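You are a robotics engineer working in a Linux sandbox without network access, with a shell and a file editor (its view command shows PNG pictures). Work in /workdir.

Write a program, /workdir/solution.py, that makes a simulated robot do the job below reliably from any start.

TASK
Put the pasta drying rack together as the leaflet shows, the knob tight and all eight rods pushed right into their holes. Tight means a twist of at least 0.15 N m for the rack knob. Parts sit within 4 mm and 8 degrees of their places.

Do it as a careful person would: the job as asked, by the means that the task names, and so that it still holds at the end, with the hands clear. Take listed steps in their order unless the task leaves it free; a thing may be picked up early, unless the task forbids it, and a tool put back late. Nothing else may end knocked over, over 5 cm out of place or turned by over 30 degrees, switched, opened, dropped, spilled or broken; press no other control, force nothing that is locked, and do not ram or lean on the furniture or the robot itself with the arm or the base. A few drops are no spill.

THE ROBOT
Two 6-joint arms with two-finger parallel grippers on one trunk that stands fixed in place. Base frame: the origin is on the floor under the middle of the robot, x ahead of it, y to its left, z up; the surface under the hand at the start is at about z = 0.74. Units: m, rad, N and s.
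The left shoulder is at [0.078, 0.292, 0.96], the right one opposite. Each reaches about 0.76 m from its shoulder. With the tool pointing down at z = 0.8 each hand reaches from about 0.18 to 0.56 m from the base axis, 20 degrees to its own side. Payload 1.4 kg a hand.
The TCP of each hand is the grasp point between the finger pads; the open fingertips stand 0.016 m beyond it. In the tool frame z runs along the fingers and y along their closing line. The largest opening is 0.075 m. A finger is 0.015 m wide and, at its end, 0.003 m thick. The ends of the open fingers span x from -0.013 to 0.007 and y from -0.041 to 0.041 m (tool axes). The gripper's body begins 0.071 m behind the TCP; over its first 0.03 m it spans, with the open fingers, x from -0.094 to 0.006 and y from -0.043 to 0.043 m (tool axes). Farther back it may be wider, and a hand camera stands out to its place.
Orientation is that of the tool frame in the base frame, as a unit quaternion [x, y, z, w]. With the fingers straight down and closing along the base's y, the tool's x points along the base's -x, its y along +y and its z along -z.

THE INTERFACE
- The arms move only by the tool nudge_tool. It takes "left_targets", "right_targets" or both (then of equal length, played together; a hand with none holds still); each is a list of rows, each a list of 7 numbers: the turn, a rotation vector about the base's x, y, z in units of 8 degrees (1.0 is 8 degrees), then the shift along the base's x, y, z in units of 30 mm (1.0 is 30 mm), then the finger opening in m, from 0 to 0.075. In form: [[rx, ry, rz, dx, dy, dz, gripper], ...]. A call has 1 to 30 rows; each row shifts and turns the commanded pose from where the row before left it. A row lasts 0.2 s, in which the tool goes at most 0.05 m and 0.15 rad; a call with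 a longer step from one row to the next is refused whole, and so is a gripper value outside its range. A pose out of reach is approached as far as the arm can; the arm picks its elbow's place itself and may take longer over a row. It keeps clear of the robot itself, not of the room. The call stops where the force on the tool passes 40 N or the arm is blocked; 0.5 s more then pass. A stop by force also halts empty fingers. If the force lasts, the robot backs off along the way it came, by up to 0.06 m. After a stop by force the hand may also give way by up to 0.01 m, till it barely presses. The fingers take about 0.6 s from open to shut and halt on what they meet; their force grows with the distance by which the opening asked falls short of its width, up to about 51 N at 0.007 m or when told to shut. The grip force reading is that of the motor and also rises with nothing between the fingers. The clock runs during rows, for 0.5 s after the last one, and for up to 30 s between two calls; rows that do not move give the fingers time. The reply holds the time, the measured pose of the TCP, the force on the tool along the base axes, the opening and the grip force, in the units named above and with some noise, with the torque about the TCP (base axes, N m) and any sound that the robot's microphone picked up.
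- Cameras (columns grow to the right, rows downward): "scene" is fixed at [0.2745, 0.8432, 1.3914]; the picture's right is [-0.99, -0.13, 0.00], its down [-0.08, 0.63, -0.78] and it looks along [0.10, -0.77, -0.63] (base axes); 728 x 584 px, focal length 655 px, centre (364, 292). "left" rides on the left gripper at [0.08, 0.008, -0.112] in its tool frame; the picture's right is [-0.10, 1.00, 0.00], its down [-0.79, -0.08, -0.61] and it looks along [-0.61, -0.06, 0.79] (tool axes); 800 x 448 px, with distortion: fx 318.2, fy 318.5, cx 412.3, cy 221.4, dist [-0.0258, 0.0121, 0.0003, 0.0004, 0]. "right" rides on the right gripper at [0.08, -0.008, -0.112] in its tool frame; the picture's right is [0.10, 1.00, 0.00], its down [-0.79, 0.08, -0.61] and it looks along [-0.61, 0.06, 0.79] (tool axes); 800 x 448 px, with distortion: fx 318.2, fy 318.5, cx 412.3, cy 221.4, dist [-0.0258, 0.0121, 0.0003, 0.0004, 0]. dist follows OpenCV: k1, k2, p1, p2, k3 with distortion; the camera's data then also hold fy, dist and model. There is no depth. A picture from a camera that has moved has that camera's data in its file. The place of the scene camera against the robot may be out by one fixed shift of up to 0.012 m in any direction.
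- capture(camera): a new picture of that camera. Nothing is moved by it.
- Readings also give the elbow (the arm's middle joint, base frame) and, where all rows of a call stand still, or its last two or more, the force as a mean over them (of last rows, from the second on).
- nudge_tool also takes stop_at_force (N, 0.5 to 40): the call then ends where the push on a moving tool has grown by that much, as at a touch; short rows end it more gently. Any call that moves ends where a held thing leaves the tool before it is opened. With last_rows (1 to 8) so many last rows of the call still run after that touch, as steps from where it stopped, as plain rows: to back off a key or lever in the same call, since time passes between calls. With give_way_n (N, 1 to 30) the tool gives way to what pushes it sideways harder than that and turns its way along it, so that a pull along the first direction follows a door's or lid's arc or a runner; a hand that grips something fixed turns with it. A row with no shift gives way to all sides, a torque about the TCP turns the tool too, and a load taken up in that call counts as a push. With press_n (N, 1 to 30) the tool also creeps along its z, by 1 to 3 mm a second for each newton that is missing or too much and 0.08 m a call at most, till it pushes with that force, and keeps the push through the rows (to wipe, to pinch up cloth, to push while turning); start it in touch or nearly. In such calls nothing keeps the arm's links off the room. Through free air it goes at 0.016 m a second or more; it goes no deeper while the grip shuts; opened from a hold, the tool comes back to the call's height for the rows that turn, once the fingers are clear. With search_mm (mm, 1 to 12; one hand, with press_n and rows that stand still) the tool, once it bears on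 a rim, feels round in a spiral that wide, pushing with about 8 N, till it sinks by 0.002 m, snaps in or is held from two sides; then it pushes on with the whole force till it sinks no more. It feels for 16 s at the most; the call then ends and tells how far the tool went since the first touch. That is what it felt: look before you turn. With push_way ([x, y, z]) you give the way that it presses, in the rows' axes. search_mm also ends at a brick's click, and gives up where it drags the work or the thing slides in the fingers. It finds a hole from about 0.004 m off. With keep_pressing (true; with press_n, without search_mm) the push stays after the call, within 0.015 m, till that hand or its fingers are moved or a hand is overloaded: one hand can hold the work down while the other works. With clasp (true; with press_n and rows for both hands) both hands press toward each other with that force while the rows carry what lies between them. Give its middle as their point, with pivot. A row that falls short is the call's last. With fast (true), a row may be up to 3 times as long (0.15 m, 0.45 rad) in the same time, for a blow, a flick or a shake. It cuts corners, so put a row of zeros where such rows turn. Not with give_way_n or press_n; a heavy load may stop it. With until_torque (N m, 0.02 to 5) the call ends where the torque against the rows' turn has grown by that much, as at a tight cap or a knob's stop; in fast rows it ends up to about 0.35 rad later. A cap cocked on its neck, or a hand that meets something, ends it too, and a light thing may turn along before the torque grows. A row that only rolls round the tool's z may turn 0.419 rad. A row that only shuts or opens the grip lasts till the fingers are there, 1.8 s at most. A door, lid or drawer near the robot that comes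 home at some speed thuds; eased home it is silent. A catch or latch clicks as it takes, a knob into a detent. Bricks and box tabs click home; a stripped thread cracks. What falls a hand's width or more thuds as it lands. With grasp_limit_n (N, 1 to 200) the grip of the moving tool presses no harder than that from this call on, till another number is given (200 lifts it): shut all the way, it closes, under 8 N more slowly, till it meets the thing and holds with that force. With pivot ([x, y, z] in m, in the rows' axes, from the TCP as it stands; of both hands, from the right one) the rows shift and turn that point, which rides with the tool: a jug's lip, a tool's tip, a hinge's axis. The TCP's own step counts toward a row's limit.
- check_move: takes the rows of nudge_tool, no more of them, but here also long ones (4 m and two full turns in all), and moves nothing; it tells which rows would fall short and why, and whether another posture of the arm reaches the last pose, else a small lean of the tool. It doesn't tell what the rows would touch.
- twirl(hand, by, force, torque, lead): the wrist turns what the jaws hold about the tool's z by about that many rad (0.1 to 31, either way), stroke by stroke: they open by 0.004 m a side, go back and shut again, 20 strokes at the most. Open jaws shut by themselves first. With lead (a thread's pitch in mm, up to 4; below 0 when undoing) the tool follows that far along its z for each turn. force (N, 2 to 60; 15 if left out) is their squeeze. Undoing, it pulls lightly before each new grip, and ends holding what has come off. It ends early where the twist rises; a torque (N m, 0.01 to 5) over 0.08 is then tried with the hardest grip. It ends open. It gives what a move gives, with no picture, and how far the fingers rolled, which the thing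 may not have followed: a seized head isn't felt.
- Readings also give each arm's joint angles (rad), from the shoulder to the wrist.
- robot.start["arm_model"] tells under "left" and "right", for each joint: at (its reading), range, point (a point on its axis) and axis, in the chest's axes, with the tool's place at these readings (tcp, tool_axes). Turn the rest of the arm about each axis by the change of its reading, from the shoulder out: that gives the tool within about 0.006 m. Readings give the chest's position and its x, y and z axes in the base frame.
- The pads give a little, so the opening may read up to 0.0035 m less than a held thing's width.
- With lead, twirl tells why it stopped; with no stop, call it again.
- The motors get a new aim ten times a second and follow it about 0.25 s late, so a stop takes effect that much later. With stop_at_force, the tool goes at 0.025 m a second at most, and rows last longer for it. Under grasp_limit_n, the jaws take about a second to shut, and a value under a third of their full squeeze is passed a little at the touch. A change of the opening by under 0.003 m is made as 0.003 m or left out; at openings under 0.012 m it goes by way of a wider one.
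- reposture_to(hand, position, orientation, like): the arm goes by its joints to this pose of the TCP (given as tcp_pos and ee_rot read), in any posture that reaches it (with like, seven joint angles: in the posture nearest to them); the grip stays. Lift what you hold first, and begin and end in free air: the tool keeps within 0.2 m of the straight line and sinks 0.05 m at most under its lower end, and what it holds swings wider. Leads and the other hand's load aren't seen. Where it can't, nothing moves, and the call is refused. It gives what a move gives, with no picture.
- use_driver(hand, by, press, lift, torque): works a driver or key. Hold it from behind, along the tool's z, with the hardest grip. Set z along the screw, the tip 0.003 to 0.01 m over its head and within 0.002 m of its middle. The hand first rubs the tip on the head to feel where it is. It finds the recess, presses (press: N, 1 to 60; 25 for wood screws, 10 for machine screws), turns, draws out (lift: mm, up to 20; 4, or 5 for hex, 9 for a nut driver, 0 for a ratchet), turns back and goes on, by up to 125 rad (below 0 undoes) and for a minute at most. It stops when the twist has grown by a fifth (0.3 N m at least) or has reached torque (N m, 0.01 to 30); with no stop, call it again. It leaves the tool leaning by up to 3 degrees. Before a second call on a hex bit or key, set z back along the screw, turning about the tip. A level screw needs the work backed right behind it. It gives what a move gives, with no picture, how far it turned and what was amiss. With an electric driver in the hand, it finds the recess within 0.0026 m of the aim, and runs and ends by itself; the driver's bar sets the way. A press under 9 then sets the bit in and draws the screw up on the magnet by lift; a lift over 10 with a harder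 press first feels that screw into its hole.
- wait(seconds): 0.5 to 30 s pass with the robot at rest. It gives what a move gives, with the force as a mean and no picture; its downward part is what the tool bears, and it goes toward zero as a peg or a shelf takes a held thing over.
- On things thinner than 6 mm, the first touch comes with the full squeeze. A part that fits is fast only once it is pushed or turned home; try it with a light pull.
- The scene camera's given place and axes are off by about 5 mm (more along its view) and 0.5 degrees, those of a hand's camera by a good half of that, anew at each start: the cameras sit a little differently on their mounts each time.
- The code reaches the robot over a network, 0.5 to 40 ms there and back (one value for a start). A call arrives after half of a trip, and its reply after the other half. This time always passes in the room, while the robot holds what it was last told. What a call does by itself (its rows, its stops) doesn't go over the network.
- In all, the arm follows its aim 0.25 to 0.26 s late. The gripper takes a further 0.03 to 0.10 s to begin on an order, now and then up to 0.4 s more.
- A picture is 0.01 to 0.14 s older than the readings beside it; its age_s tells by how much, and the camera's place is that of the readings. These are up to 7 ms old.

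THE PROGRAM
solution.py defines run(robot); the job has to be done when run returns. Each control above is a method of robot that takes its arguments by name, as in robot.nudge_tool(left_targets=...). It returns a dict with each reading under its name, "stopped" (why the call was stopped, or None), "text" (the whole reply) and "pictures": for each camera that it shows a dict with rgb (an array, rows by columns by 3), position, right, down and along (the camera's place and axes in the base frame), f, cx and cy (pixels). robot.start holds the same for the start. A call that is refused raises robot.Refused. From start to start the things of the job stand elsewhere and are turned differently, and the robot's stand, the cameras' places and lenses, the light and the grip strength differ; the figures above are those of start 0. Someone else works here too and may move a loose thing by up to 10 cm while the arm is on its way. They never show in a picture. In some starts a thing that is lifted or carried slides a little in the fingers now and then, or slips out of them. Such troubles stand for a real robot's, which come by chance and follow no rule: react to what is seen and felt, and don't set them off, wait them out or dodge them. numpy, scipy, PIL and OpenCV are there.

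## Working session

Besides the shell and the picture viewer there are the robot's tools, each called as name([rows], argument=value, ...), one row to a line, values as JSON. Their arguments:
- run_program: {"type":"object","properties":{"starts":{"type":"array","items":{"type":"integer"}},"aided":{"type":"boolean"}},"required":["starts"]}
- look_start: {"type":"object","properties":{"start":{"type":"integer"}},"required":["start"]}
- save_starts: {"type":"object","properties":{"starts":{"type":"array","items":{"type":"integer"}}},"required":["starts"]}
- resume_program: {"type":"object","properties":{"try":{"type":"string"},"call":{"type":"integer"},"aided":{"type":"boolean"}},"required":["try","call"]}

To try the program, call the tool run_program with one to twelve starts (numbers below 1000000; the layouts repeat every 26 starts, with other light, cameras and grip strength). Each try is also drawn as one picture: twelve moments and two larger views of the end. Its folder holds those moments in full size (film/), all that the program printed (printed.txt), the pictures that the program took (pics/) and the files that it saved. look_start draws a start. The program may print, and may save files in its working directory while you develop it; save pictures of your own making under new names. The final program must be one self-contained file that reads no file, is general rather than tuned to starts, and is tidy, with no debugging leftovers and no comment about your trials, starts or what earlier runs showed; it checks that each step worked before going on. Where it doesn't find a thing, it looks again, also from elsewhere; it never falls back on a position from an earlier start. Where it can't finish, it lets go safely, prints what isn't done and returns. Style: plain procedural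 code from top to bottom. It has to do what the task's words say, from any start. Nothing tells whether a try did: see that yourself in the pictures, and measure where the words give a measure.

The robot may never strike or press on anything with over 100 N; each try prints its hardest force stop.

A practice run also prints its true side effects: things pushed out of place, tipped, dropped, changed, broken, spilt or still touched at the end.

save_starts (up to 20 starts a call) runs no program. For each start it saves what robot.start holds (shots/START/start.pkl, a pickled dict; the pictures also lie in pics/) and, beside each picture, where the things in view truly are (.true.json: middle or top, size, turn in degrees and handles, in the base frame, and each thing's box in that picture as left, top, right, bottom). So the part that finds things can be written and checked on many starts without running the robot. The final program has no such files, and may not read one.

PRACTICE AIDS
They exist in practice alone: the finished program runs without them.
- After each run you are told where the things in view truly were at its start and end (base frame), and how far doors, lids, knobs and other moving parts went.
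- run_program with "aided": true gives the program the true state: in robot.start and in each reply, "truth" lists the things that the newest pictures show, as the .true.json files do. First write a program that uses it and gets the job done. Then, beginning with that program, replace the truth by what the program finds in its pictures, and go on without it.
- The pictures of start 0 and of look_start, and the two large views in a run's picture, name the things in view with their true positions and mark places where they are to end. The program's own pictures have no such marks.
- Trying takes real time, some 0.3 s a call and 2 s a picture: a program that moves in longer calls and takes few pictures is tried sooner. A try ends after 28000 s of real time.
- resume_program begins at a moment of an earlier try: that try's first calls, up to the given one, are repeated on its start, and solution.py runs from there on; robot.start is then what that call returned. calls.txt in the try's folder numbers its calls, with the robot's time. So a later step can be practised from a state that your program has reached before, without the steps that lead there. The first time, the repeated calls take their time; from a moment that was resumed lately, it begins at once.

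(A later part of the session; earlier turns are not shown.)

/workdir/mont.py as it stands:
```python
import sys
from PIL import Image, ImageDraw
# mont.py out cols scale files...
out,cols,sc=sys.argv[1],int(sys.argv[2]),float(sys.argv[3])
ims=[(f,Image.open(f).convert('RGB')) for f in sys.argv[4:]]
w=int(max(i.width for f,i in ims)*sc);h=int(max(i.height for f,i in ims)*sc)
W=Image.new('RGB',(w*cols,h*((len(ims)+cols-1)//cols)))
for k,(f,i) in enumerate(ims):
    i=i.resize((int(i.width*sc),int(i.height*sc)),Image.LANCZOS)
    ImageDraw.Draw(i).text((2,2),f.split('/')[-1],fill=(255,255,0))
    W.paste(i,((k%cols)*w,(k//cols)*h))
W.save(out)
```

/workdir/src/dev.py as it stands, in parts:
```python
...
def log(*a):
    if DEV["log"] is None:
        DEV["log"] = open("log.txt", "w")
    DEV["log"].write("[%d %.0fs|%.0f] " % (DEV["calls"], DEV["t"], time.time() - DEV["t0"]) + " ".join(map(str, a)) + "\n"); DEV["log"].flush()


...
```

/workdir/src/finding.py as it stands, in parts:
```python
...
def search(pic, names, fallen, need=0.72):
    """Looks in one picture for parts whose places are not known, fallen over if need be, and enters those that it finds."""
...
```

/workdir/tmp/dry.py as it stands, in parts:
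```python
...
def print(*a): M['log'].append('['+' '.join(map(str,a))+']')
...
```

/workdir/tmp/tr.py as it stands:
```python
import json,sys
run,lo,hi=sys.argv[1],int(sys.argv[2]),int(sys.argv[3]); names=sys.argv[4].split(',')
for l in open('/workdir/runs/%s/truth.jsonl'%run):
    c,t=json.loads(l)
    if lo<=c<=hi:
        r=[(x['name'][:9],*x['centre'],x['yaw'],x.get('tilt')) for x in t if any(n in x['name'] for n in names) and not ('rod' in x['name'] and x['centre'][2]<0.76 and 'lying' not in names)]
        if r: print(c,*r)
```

```bash
cd /workdir && python3 mont.py tmp/a.png 2 0.6 runs/045_start19/ov/232_right.jpg runs/045_start19/ov/238_right.jpg runs/045_start4/ov/044_right.jpg runs/045_start5/ov/053_right.jpg runs/045_start19/ov/224_right.jpg runs/045_start19/ov/229_right.jpg; python3 tmp/tr.py 045_start19 214 245 spacer; cat src/finding.py | sed -n 1,110p
```

```text
214 ('white spa', 0.688, -0.284, 0.754, 13.0, 90)
217 ('white spa', 0.688, -0.284, 0.754, 13.0, 90)
222 ('white spa', 0.688, -0.284, 0.785, -27.0, 90)
224 ('white spa', 0.638, -0.261, 0.795, 124.0, 1)
229 ('white spa', 0.644, -0.263, 0.757, 124.0, 0)
230 ('white spa', 0.644, -0.263, 0.757, 124.0, 0)
232 ('white spa', 0.644, -0.263, 0.757, 124.0, 0)
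238 ('white spa', 0.645, -0.263, 0.79, 123.0, 0)
239 ('white spa', 0.645, -0.263, 0.79, 123.0, 0)
240 ('white spa', 0.645, -0.263, 0.791, 123.0, 0)
241 ('white spa', 0.645, -0.263, 0.791, 123.0, 0)
242 ('white spa', 0.645, -0.263, 0.791, 123.0, 0)
243 ('white spa', 0.645, -0.263, 0.791, 123.0, 0)
244 ('white spa', 0.645, -0.263, 0.791, 123.0, 0)
245 ('white spa', 0.645, -0.263, 0.791, 123.0, 0)


# ---------------------------------------------------------------- finding things on the table

CELL = 0.002
FIELD_X, FIELD_Y = np.arange(0.16, 0.92, CELL), np.arange(-0.68, 0.68, CELL)
ROD_ON_REST, ROD_ROW = 0.019, (-0.0635, -0.0212, 0.0212, 0.0635)


def lying(name):
    """The ways in which a part lies about, the usual one first: height of its middle, its turn, half length and width, and yaw symmetry."""
    if name in (LOWER, UPPER):
        return [(0.014, np.eye(3), 0.118, 0.02, np.pi)]
    if name == POST:
        return [(0.013, ry(np.pi / 2), 0.128, 0.012, 2 * np.pi)]
    if name in (RED, GREEN):
        return [(0.012, np.eye(3), HUB_HALF, HUB_HALF, np.pi / 2), (HUB_HALF, rx(np.pi / 2), HUB_HALF, 0.014, np.pi)]
    if name == SPACER:
        return [(0.017, np.eye(3), 0.015, 0.015, np.pi / 2), (0.014, ry(np.pi / 2), 0.017, 0.014, np.pi)]
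    if name == KNOB:
        return [(0.016, np.eye(3), 0.015, 0.015, 0.0), (0.0155, ry(np.pi / 2 - 0.09), 0.016, 0.015, 2 * np.pi)]
    return [(height, ry(np.pi / 2), ROD_HALF, 0.005, np.pi) for height in (ROD_ON_REST, 0.005)]


def top_view(pic, colour, height):
    """A colour map laid on a level plane; rows run along the base's x, columns along its y."""
    x, y = np.meshgrid(FIELD_X, FIELD_Y, indexing="ij")
    P = apply(inv(camera_state(pic)[0]), np.dstack([x, y, np.full_like(x, TABLE + height)]))
    uv = project(pic, P)
    return lookup(pic["maps"][colour], uv) * in_frame(pic, P, uv, 1).astype(np.float32)


def likely_places(pic, name, way, count, row=(0.0,)):
    """The places (x, y, yaw) where a patch of the part's colour and size lies, or a row of such patches side by side."""
    height, _, length, width, period = way
    image = top_view(pic, SHAPES[name]["colour"], height)
    if name in (SPACER, KNOB):
        surround = 0.7 * image + 0.5 * (1 - top_view(pic, "table", height))
    else:
        surround = image
    cells = int((np.hypot(length, max(row)) + 0.035) / CELL)
    x, y = CELL * np.mgrid[-cells:cells + 1, -cells:cells + 1]
    yaws = np.arange(0, min(period, np.pi) - 0.01, min(0.26, 0.8 * width / length + 0.02)) if period else [0.0]
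    scores = []
    for yaw in yaws:
        across = np.min([np.abs(y * np.cos(yaw) - x * np.sin(yaw) - offset) for offset in row], 0)
        beyond = np.maximum(np.abs(x * np.cos(yaw) + y * np.sin(yaw)) - length, across - width)
        inner, outer = (beyond < 0).astype(np.float32), ((beyond > 0.6 * width) & (beyond < 0.6 * width + 0.012)).astype(np.float32)
        scores.append(cv2.filter2D(image, -1, inner / inner.sum()) - cv2.filter2D(surround, -1, outer / outer.sum()))
    best, turn_index = np.max(scores, 0), np.argmax(scores, 0)
    x, y = np.meshgrid(FIELD_X, FIELD_Y, indexing="ij")
    places = []
    while len(places) < count and best.max() > 0.2:
        i, j = np.unravel_index(best.argmax(), best.shape)
        yaw, dx, dy = yaws[turn_index[i, j]], x - FIELD_X[i], y - FIELD_Y[j]
        places.append((FIELD_X[i], FIELD_Y[j], yaw))
        best[(np.abs(dx * np.cos(yaw) + dy * np.sin(yaw)) < length + 0.02) & (np.abs(dy * np.cos(yaw) - dx * np.sin(yaw)) < width + 0.012)] = 0
    return places


def overlaps(name, T):
    """The known parts in whose room a part at T would lie."""
    balls = SHAPES[name]["balls"]
    centres = apply(T, balls[:, :3])
    return [other for other in THINGS if other in SHAPES and other != name
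            and (box_distance(centres, part_boxes(other, where(other))) < 0.3 * balls[:, 3]).mean() > 0.15]


def try_place(pic, name, T, doubt):
    """Fits one part from a guess, the camera taken as it is believed; returns the agreement and the fitted pose."""
    P, before = WORLD["P"], THINGS.get(name)
    WORLD["P"] = np.zeros((SIZE, SIZE))
    put(name, T, doubt)
    score = fit_picture(pic, [name])[0].get(name, 0.0)
    T = where(name)
    S = view_of(pic, [name]).get(name)
    whole = outline(SHAPES[name], apply(inv(T), camera_state(pic)[0][:3, 3]))[0]
    WORLD["P"] = P
    del THINGS[name]
    if before:
        THINGS[name] = before
    return (score * min(1.0, len(S["X"]) / len(whole) / 0.55) if S else 0.0), T


def misleading(pic, name, T):
    """Whether a place shows a part's colour anyway: the floor beyond the table's edge, a known part high up in front of it or, for the knob, a rest."""
    C = camera_state(pic)[0]
    raised = [SHAPES[other]["solids"] @ inv(where(other)) @ C for other in known() if other != name and where(other)[2, 3] > TABLE + 0.05]
    covered = raised and behind_solids(apply(inv(C) @ T, SHAPES[name]["balls"][:, :3]), np.vstack(raised), 0.007).mean() > 0.5
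    on_rest = any((np.abs(apply(inv(rest), T[:3, 3]))[:2] < [0.07, 0.1]).all() for rest in WORLD["rests"])
    return T[0, 3] < WORLD["table"][0] - 0.01 or covered or name == KNOB and on_rest


def try_lying(pic, name, way, x, y, yaw):
    """Fits a part that lies in the given way near a place; returns the agreement and the pose."""
    T = pose([x, y, TABLE + way[0]], rz(yaw) @ way[1])
    if overlaps(name, T) or misleading(pic, name, T):
        return 0.0, T
    score, T = try_place(pic, name, T, [0.006, 0.006, 0.001, 0.005, 0.005, 0.04 + 0.002 / way[2]])
    return score, pose([T[0, 3], T[1, 3], TABLE + way[0]], rz(yaw_of(T[:3, :3] @ way[1].T)) @ way[1])


def enter(name, T):
    put(name, T, [0.012, 0.012, 0.0005 if name in RODS else 1e-4, 0.001, 0.001, 0.06])


def search(pic, names, fallen, need=0.72):
    """Looks in one picture for parts whose places are not known, fallen over if need be, and enters those that it finds."""
    tries = []
    for name in names:
```

View /workdir/tmp/a.png

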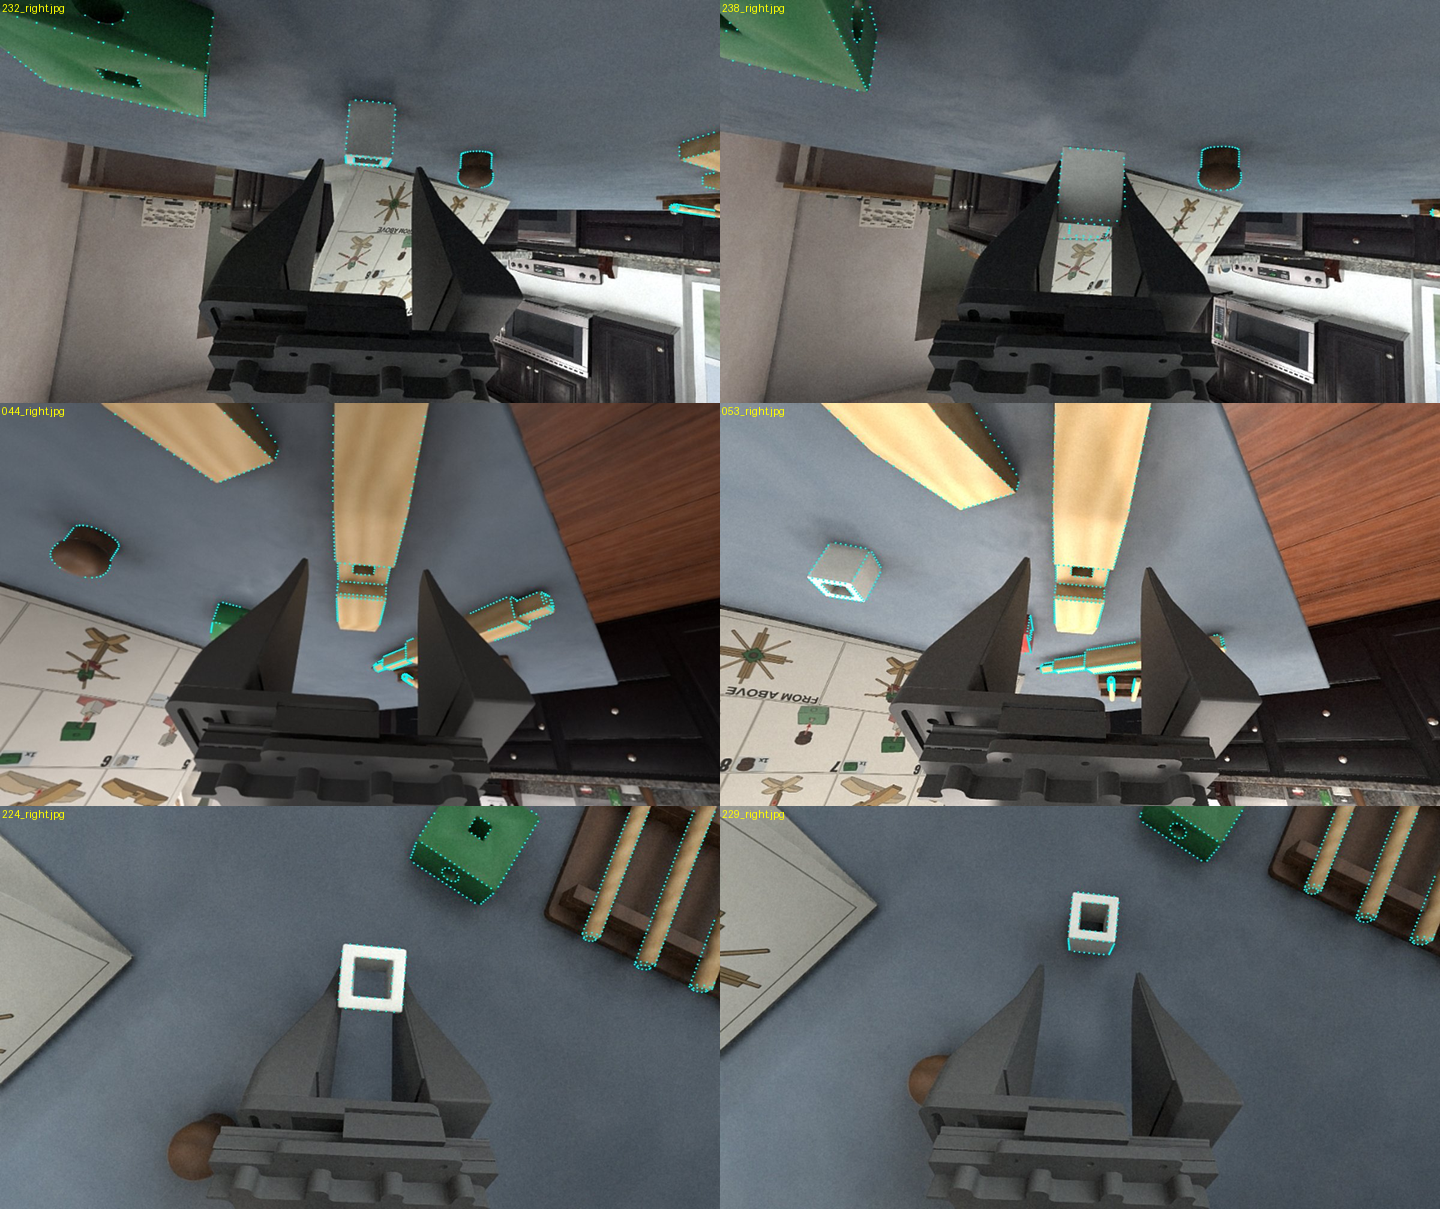

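```bash
cd /workdir && grep -B1 -A1 "search_in_hand (True" runs/04*/log.txt runs/03[5-9]*/log.txt | cut -c1-210; echo; grep -c "search_in_hand (False" runs/045*/log.txt; echo; grep -h -B1 "search_in_hand (False" runs/045*/log.txt | grep see | awk '{print $5, $6}' | sed 's/\/.*//' | sort | uniq -c | awk '{a[$2]=a[$2]" "$3"x"$1} END{for(k in a)print k,a[k]}'
```

```text
runs/044_start13/log.txt-[47 77s|143]   see right LO 0.72/1.4 KN 0.92/1.3 SP 0.97/1.7 UP 0.99/1.0 | 
runs/044_start13/log.txt:[47 77s|144]   search_in_hand (True, '[-29.5  -0.3  33.2] [  -0.6 -138.    -0. ]')
runs/044_start13/log.txt-[47 77s|145]   see right LO 0.90/0.1 KN 0.92/0.0 SP 0.97/0.2 UP 0.99/0.0 | 
--
runs/044_start31/log.txt-[21 36s|78]   see right UP 0.73/0.5 LO 0.94/0.5 SP 0.86/0.5 RE 0.89/0.5 | 
runs/044_start31/log.txt:[21 36s|79]   search_in_hand (True, '[-36.4   0.4  20.5] [  -0.3 -159.5    0.7]')
runs/044_start31/log.txt-[21 36s|79]   see right UP 0.98/0.0 LO 0.94/0.2 SP 0.87/0.2 RE 0.89/0.2 | 
--
runs/044_start45/log.txt-[37 69s|131]   see right LO 0.67/0.9 UP 0.99/0.2 KN 0.93/0.2 r8 0.70/0.4 | 
runs/044_start45/log.txt:[37 69s|132]   search_in_hand (True, '[-28.5  -0.3  31.4] [   0.2 -140.9   -0.2]')
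runs/044_start45/log.txt-[37 69s|132]   see right LO 0.87/0.1 UP 0.99/0.0 KN 0.93/0.1 PO 0.84/0.0 | 
--
runs/044_start46/log.txt-[49 73s|135]   see left LO 0.54/0.1 RE 0.95/0.8 GR 0.95/1.1 UP 0.98/1.5 | 
runs/044_start46/log.txt:[49 73s|136]   search_in_hand (True, '[-30.2   0.5  32.9] [   0.6 -141.5    0.2]')
runs/044_start46/log.txt-[49 73s|136]   see left LO 0.92/0.0 RE 0.95/0.1 GR 0.95/0.1 UP 0.98/0.1 | 
--
runs/045_start15/log.txt-[65 98s|239]   see left LO 0.42/0.1 RE 0.90/1.6 GR 0.88/1.6 UP 0.94/2.0 | 
runs/045_start15/log.txt:[65 98s|239]   search_in_hand (True, '[-29.8  -0.5  30.4] [   0.2 -141.4   -0.4]')
runs/045_start15/log.txt-[65 98s|239]   see left LO 0.86/0.1 RE 0.90/0.5 GR 0.87/0.3 UP 0.94/0.1 | 
--
runs/045_start15/log.txt-[214 254s|493]   see left SP 0.65/0.6 PO 0.85/1.0 RE 0.97/1.1 r5 0.83/1.8 KN 0.95/1.8 | SP [-0.5 -2.  88.9] [0.  0.  0.1]
runs/045_start15/log.txt:[214 254s|493]   search_in_hand (True, '[-1.   0.2  4.2] [  -0.3 -129.9   -0. ]')
runs/045_start15/log.txt-[214 254s|493]   see left SP 0.92/0.1 PO 0.85/0.2 RE 0.97/0.3 r5 0.84/0.1 KN 0.95/0.1 | SP [ 2.7 -4.4 88.1] [1.7 2.3 0.7]
--
runs/045_start15/log.txt-[416 613s|1154]   see left r4 0.33/0.4 r3 0.87/0.9 r2 0.85/0.9 r1 0.79/0.9 | 
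runs/045_start15/log.txt:[416 613s|1154]   search_in_hand (True, '[-18.1  -0.1  20.2] [  0.3 -58.    0.1]')
runs/045_start15/log.txt-[416 613s|1154]   see left r4 0.80/0.1 r3 0.87/0.1 r2 0.85/0.0 r1 0.79/0.0 | 
--
runs/045_start19/log.txt-[238 299s|542]   see right SP 0.69/0.6 GR 0.89/0.7 KN 0.99/0.6 r5 0.81/0.7 | 
runs/045_start19/log.txt:[238 299s|543]   search_in_hand (True, '[ 0.4  0.  -5.6] [  -0.3 -153.4   -1.4]')
runs/045_start19/log.txt-[238 299s|543]   see right SP 0.79/0.3 GR 0.89/0.1 KN 0.99/0.1 r5 0.84/0.2 | 
--
runs/045_start20/log.txt-[445 640s|1183]   see left r8 0.24/0.0 RE 0.22/0.6 PO 0.56/0.6 LO 0.98/0.6 UP 0.97/0.5 r1 0.57/0.3 | r8 [ -0.9  -3.1 -26.8]
runs/045_start20/log.txt:[445 640s|1183]   search_in_hand (True, '[-14.7  -3.5  23.2] [ -2.  -46.1  -0.9]')
runs/045_start20/log.txt-[445 640s|1184]   see left r8 0.49/0.0 RE 0.45/0.2 LO 0.91/0.1 UP 0.87/0.1 r1 0.57/0.3 | 
--
runs/045_start21/log.txt-[186 216s|433]   see left SP 0.73/0.5 PO 0.80/0.7 RE 0.98/0.6 r8 0.89/0.5 r7 0.69/0.5 GR 0.92/0.6 | SP [-1.4  4.6 87.1] [-0.1  0.   0.4]
runs/045_start21/log.txt:[186 216s|434]   search_in_hand (True, '[ 0.4 -0.5  1.4] [  -0.7 -133.3    1.2]')
runs/045_start21/log.txt-[186 216s|434]   see left SP 0.79/0.5 PO 0.80/0.1 RE 0.98/0.1 r8 0.89/0.0 r7 0.68/0.0 GR 0.92/0.1 | SP [-0.8  4.1 87.6] [-0.9 -1.5  1. ]
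--
runs/045_start21/log.txt-[189 221s|442]   see left SP 0.75/0.2 PO 0.84/0.1 RE 0.94/0.1 r8 0.88/0.1 r7 0.62/0.1 GR 0.92/0.1 | SP [-2.7  5.7 87.2] [-0.3 -0.6  0.4]
runs/045_start21/log.txt:[189 221s|442]   search_in_hand (True, '[ 1.  -1.  -0.8] [   0.8 -136.6   -0.3]')
runs/045_start21/log.txt-[189 221s|442]   see left SP 0.85/0.1 PO 0.84/0.1 RE 0.94/0.1 r8 0.89/0.0 r7 0.64/0.0 GR 0.92/0.0 | SP [-2.4  5.1 88.2] [-3.4 -3.3 -0.4]
--
runs/035_start1/log.txt-[21 43s|79]   see right UP 0.75/0.9 SP 0.91/0.6 LO 0.82/0.6 PO 0.81/1.1 | 
runs/035_start1/log.txt:[21 43s|80]   search_in_hand (True, '[-35.1   0.3  20.5] [   0.9 -159.1    0.3]')
runs/035_start1/log.txt-[21 43s|80]   see right UP 0.94/0.0 SP 0.93/0.2 LO 0.82/0.2 PO 0.81/0.2 | 
--
runs/035_start1/log.txt-[106 142s|226]   see left PO 0.37/0.4 r1 0.91/0.7 r2 0.89/0.7 r3 0.84/0.7 | 
runs/035_start1/log.txt:[106 142s|227]   search_in_hand (True, '[26.3  0.2 10.2] [  0.3 -99.9  -0.5]')
runs/035_start1/log.txt-[106 142s|227]   see left PO 0.73/0.3 r1 0.91/0.0 r2 0.89/0.0 r3 0.84/0.1 | 
--
runs/035_start1/log.txt-[118 160s|252]   see left PO 0.39/0.1 LO 0.94/0.2 UP 0.97/0.3 SP 0.86/0.3 | 
runs/035_start1/log.txt:[118 160s|253]   search_in_hand (True, '[28.1  0.2 10.6] [  0.7 -99.9  -0.6]')
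runs/035_start1/log.txt-[118 160s|253]   see left PO 0.76/1.6 LO 0.94/0.1 UP 0.97/0.1 SP 0.86/0.0 | 

runs/045_start10/log.txt:0
runs/045_start13/log.txt:3
runs/045_start15/log.txt:26
runs/045_start19/log.txt:1
runs/045_start20/log.txt:12
runs/045_start21/log.txt:1
runs/045_start39/log.txt:0
runs/045_start4/log.txt:0
runs/045_start5/log.txt:9
runs/045_start6/log.txt:1
runs/045_start8/log.txt:3
runs/045_start9/log.txt:0

r7  0.59x1 0.69x1 0.70x1 0.72x1
r8  0.66x2 0.67x1 0.71x1 0.72x1 0.73x4
PO  0.40x1 0.54x1 0.58x1 0.60x1 0.62x1 0.63x1 0.65x1 0.67x1 0.69x1 0.70x3 0.72x1 0.73x4 0.74x1 0.75x2
r1  0.68x2 0.69x1
SP  0.74x1
r2  0.69x1 0.71x2 0.73x1
r3  0.59x1 0.66x1 0.73x1
r4  0.67x2 0.73x1
GR  0.68x1
r5  0.70x1 0.71x2 0.73x1 0.75x1
r6  0.67x1 0.69x1 0.71x1
```

```bash
cd /workdir && python3 - <<'E'
import re,glob
# biggest in-hand corrections per picture
for f in sorted(glob.glob('runs/045*/log.txt')):
    held=None;out=[]
    L=open(f).read().split('\n')
    for i,l in enumerate(L):
        m=re.search(r'TAKE_HOLD (\w+) (\w+)',l)
        if m: held=(m[1],m[2]); n=0
        if re.search(r'JOIN_RACK|enter|TIGHTEN|TURN_RACK|check_rods',l): held=None
        if held:
            m=re.search(r'see %s %s ([\d.]+)/([\d.]+)'%held,l)
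            if m:
                n+=1
                if n>2 and (float(m[2])>1.5 or float(m[1])<0.62): out.append('%s:%s %s/%s'%(l.split()[0][1:],held[1],m[1],m[2]))
    print(f.split('/')[1],out)
E
```

```text
045_start10 ['433:PO 0.28/0.0', '823:r3 0.49/1.2']
045_start13 ['139:RE 0.95/1.6', '458:r3 0.75/6.0', '570:r1 0.73/1.8']
045_start15 ['65:LO 0.42/0.1', '487:r7 0.59/0.0', '623:r5 0.54/0.7']
045_start19 []
045_start20 ['119:PO 0.77/1.6', '153:PO 0.54/0.2', '158:PO 0.58/0.0', '175:PO 0.60/0.0', '297:GR 0.91/1.8', '320:KN 0.91/1.6']
045_start21 ['23:UP 0.98/2.4']
045_start39 []
045_start4 []
045_start5 []
045_start6 []
045_start8 ['139:PO 0.81/1.6', '271:KN 0.94/1.6', '421:r8 0.82/1.6', '476:r7 0.78/2.0', '592:r5 0.83/1.9']
045_start9 []
```

```bash
cd /workdir && sed -n '/^\[210 /,/^\[222 /p' runs/045_start15/log.txt | cut -c1-200; echo; sed -n '/^\[183 /,/^\[196 /p' runs/045_start21/log.txt | cut -c1-200; echo;  sed -n '/^\[440 /,/^\[452 /p' runs/045_start20/log.txt | cut -c1-220; python3 mont.py tmp/a.png 2 0.6 runs/045_start15/ov/214_left.jpg runs/045_start21/ov/186_left.jpg runs/045_start20/ov/445_left.jpg runs/045_start13/ov/458_*.jpg
```

```text
[183 213s|426]   see left SP 0.86/0.8 GR 0.96/0.7 KN 0.96/0.7 | 
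[183 213s|426] STEP
[184 213s|428]   see scene LO 0.92/0.0 UP 0.96/0.0 PO 0.82/0.0 GR 0.94/0.0 r1 0.93/0.0 r2 0.94/0.0 r3 0.92/0.0 r4 0.95/0.0 | 
[184 213s|428] FIT_ON SP
[185 216s|431]   move left miss [-0.9  4.1  0.5] F[2.5, -2.4, 1.8] M0.04 w27.1 | SP [-0.9  4.1 87.5] [-0.2 -0.1  0.4]
[186 216s|433]   see left SP 0.73/0.5 PO 0.80/0.7 RE 0.98/0.6 r8 0.89/0.5 r7 0.69/0.5 GR 0.92/0.6 | SP [-1.4  4.6 87.1] [-0.1  0.   0.4]
[186 216s|434]   search_in_hand (True, '[ 0.4 -0.5  1.4] [  -0.7 -133.3    1.2]')
[186 216s|434]   see left SP 0.79/0.5 PO 0.80/0.1 RE 0.98/0.1 r8 0.89/0.0 r7 0.68/0.0 GR 0.92/0.1 | SP [-0.8  4.1 87.6] [-0.9 -1.5  1. ]
[187 221s|439]   move right miss [ 1.3 -1.8  1.4] F[1.4, 0.6, 1.4] M-0.09 w74.5 | SP [-1.   4.1 87.5] [-0.9 -1.5  1. ]
[188 221s|440]   see right SP 0.97/2.9 PO 0.93/0.7 RE 0.94/0.7 r4 0.90/0.8 r3 0.90/0.8 r2 0.90/0.8 | SP [-2.7  5.7 87.5] [-0.2 -0.6  0.3]
[189 221s|442]   see left SP 0.75/0.2 PO 0.84/0.1 RE 0.94/0.1 r8 0.88/0.1 r7 0.62/0.1 GR 0.92/0.1 | SP [-2.7  5.7 87.2] [-0.3 -0.6  0.4]
[189 221s|442]   search_in_hand (True, '[ 1.  -1.  -0.8] [   0.8 -136.6   -0.3]')
[189 221s|442]   see left SP 0.85/0.1 PO 0.84/0.1 RE 0.94/0.1 r8 0.89/0.0 r7 0.64/0.0 GR 0.92/0.0 | SP [-2.4  5.1 88.2] [-3.4 -3.3 -0.4]
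[190 223s|444]   move left miss [-0.6 -0.1 -1.7] F[-2.6, 2.3, -1.9] M-0.03 w27.1 | SP [-0.6 -0.1 60. ] [-0.1 -0.1 -0.2]
[191 223s|446]   see right SP 0.96/0.7 PO 0.93/0.1 RE 0.96/0.1 r4 0.90/0.3 r3 0.90/0.3 r2 0.90/0.4 | SP [-1.2  0.4 59.7] [ 1.3  1.2 -0.3]
[192 223s|447]   see left SP 0.86/0.1 PO 0.92/0.2 RE 0.93/0.2 r8 0.71/0.3 r7 0.70/0.4 GR 0.91/0.4 | SP [-1.1  0.3 59.9] [ 1.2  1.3 -0.3]
[193 224s|448]   move left miss [-1.2  0.9 -0.8] F[5.0, -3.4, 1.8] M-0.02 w27.1 | SP [-1.3  0.9 61. ] [0.3 0.4 0.2]
[194 225s|449]   move left miss [-1.6  1.1 -0.9] F[-1.0, 0.5, -0.7] M0.04 w27.1 | SP [-1.6  1.  61.2] [0.2 0.3 0.1]
[195 226s|450]   move left miss [ 0.8 -0.4  1.2] F[1.8, -1.3, 0.3] M-0.01 w27.1 | SP [ 0.7 -0.5 63.6] [-0.1 -0.6 -0.1]
[196 226s|451]   see right SP 0.95/0.5 PO 0.87/0.0 RE 0.93/0.0 r4 0.90/0.2 r3 0.90/0.2 r2 0.90/0.2 | SP [ 0.8 -0.6 63.2] [ 0.5 -0.   0.1]

[440 634s|1170]   grip right 8.6
[442 636s|1174]   see right r4 0.86/0.6 r3 0.86/1.1 r2 0.86/1.3 r1 0.86/1.3 | 
[442 636s|1174] STEP
[443 636s|1176]   see scene LO 0.97/0.1 UP 0.92/0.1 PO 0.81/0.1 RE 0.98/0.1 GR 0.95/0.1 KN 0.91/0.0 r1 0.90/0.1 r2 0.90/0.0 r3 0.86/0.0 r5 0.90/0.0 r6 0.90/0.0 r7 0.91/0.0 | 
[443 636s|1176] PUSH_PAIR
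[444 640s|1182]   move left miss [ 2.5  2.  -0.8] F[-2.3, 0.8, -1.9] M0.03 w8.3 | r8 [ -0.8  -2.6 -27. ]
[445 640s|1183]   see left r8 0.24/0.0 RE 0.22/0.6 PO 0.56/0.6 LO 0.98/0.6 UP 0.97/0.5 r1 0.57/0.3 | r8 [ -0.9  -3.1 -26.8]
[445 640s|1183]   search_in_hand (True, '[-14.7  -3.5  23.2] [ -2.  -46.1  -0.9]')
[445 640s|1184]   see left r8 0.49/0.0 RE 0.45/0.2 LO 0.91/0.1 UP 0.87/0.1 r1 0.57/0.3 | 
[446 643s|1187]   move right miss [-2.8 -0.7 -0.9] F[-2.5, -1.4, -2.1] M-0.06 w8.6 | r4 [ -1.3  -2.5 -25.7]
[447 643s|1188]   see right r4 0.79/0.1 RE 0.64/0.2 UP 0.99/0.1 LO 0.98/0.3 | r4 [ -1.3  -2.9 -25.8]
[448 647s|1195]   move left miss [-0.8 -0.7 -1.5] F[0.1, -0.4, -0.6] M0.05 w8.3 right miss [1.6 1.3 1.5] F[-0.5, -1.5, -0.5] M0.06 w8.6 | r8 [-2.2  1.6 -4.4] r4 [ 1.5  1.5 -3.7]
[449 647s|1196]   see left r8 0.66/3.0 PO 0.77/0.3 SP 0.62/0.3 GR 0.85/0.3 LO 0.97/0.3 | r8 [-0.4  1.9 -4.2] r4 [ 1.5  1.6 -3.9]
[449 647s|1196]   search_in_hand (False, '[-14.6  -0.6  23.3] [  0.4 -47.6   0.2]')
[450 647s|1198]   see right r4 0.80/0.1 RE 0.77/0.7 PO 0.74/0.7 UP 0.99/0.9 LO 0.98/1.0 | r8 [-0.4  1.9 -4.2] r4 [ 1.5  1.  -3.7]
[451 649s|1200]   move left miss [ 1.2  1.8 -0.7] F[3.4, -0.2, 0.9] M-0.02 w8.3 right miss [ 0.4 -0.7  0.1] F[-0.3, 0.2, -1.1] M-0.01 w8.6 | r8 [ 0.2 -1.6 -5.8] r4 [ 0.5  0.1 -4.7]
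[452 650s|1201]   move left miss [-0.2 -0.9 -0.1] F[3.2, -0.6, 1.0] M-0.01 w8.3 right miss [-0.5  0.1 -0.1] F[-0.5, -0.9, -0.2] M0.05 w8.6 | r8 [-0.3  0.2 -3. ] r4 [ 0.3 -0.4 -4.1]
```

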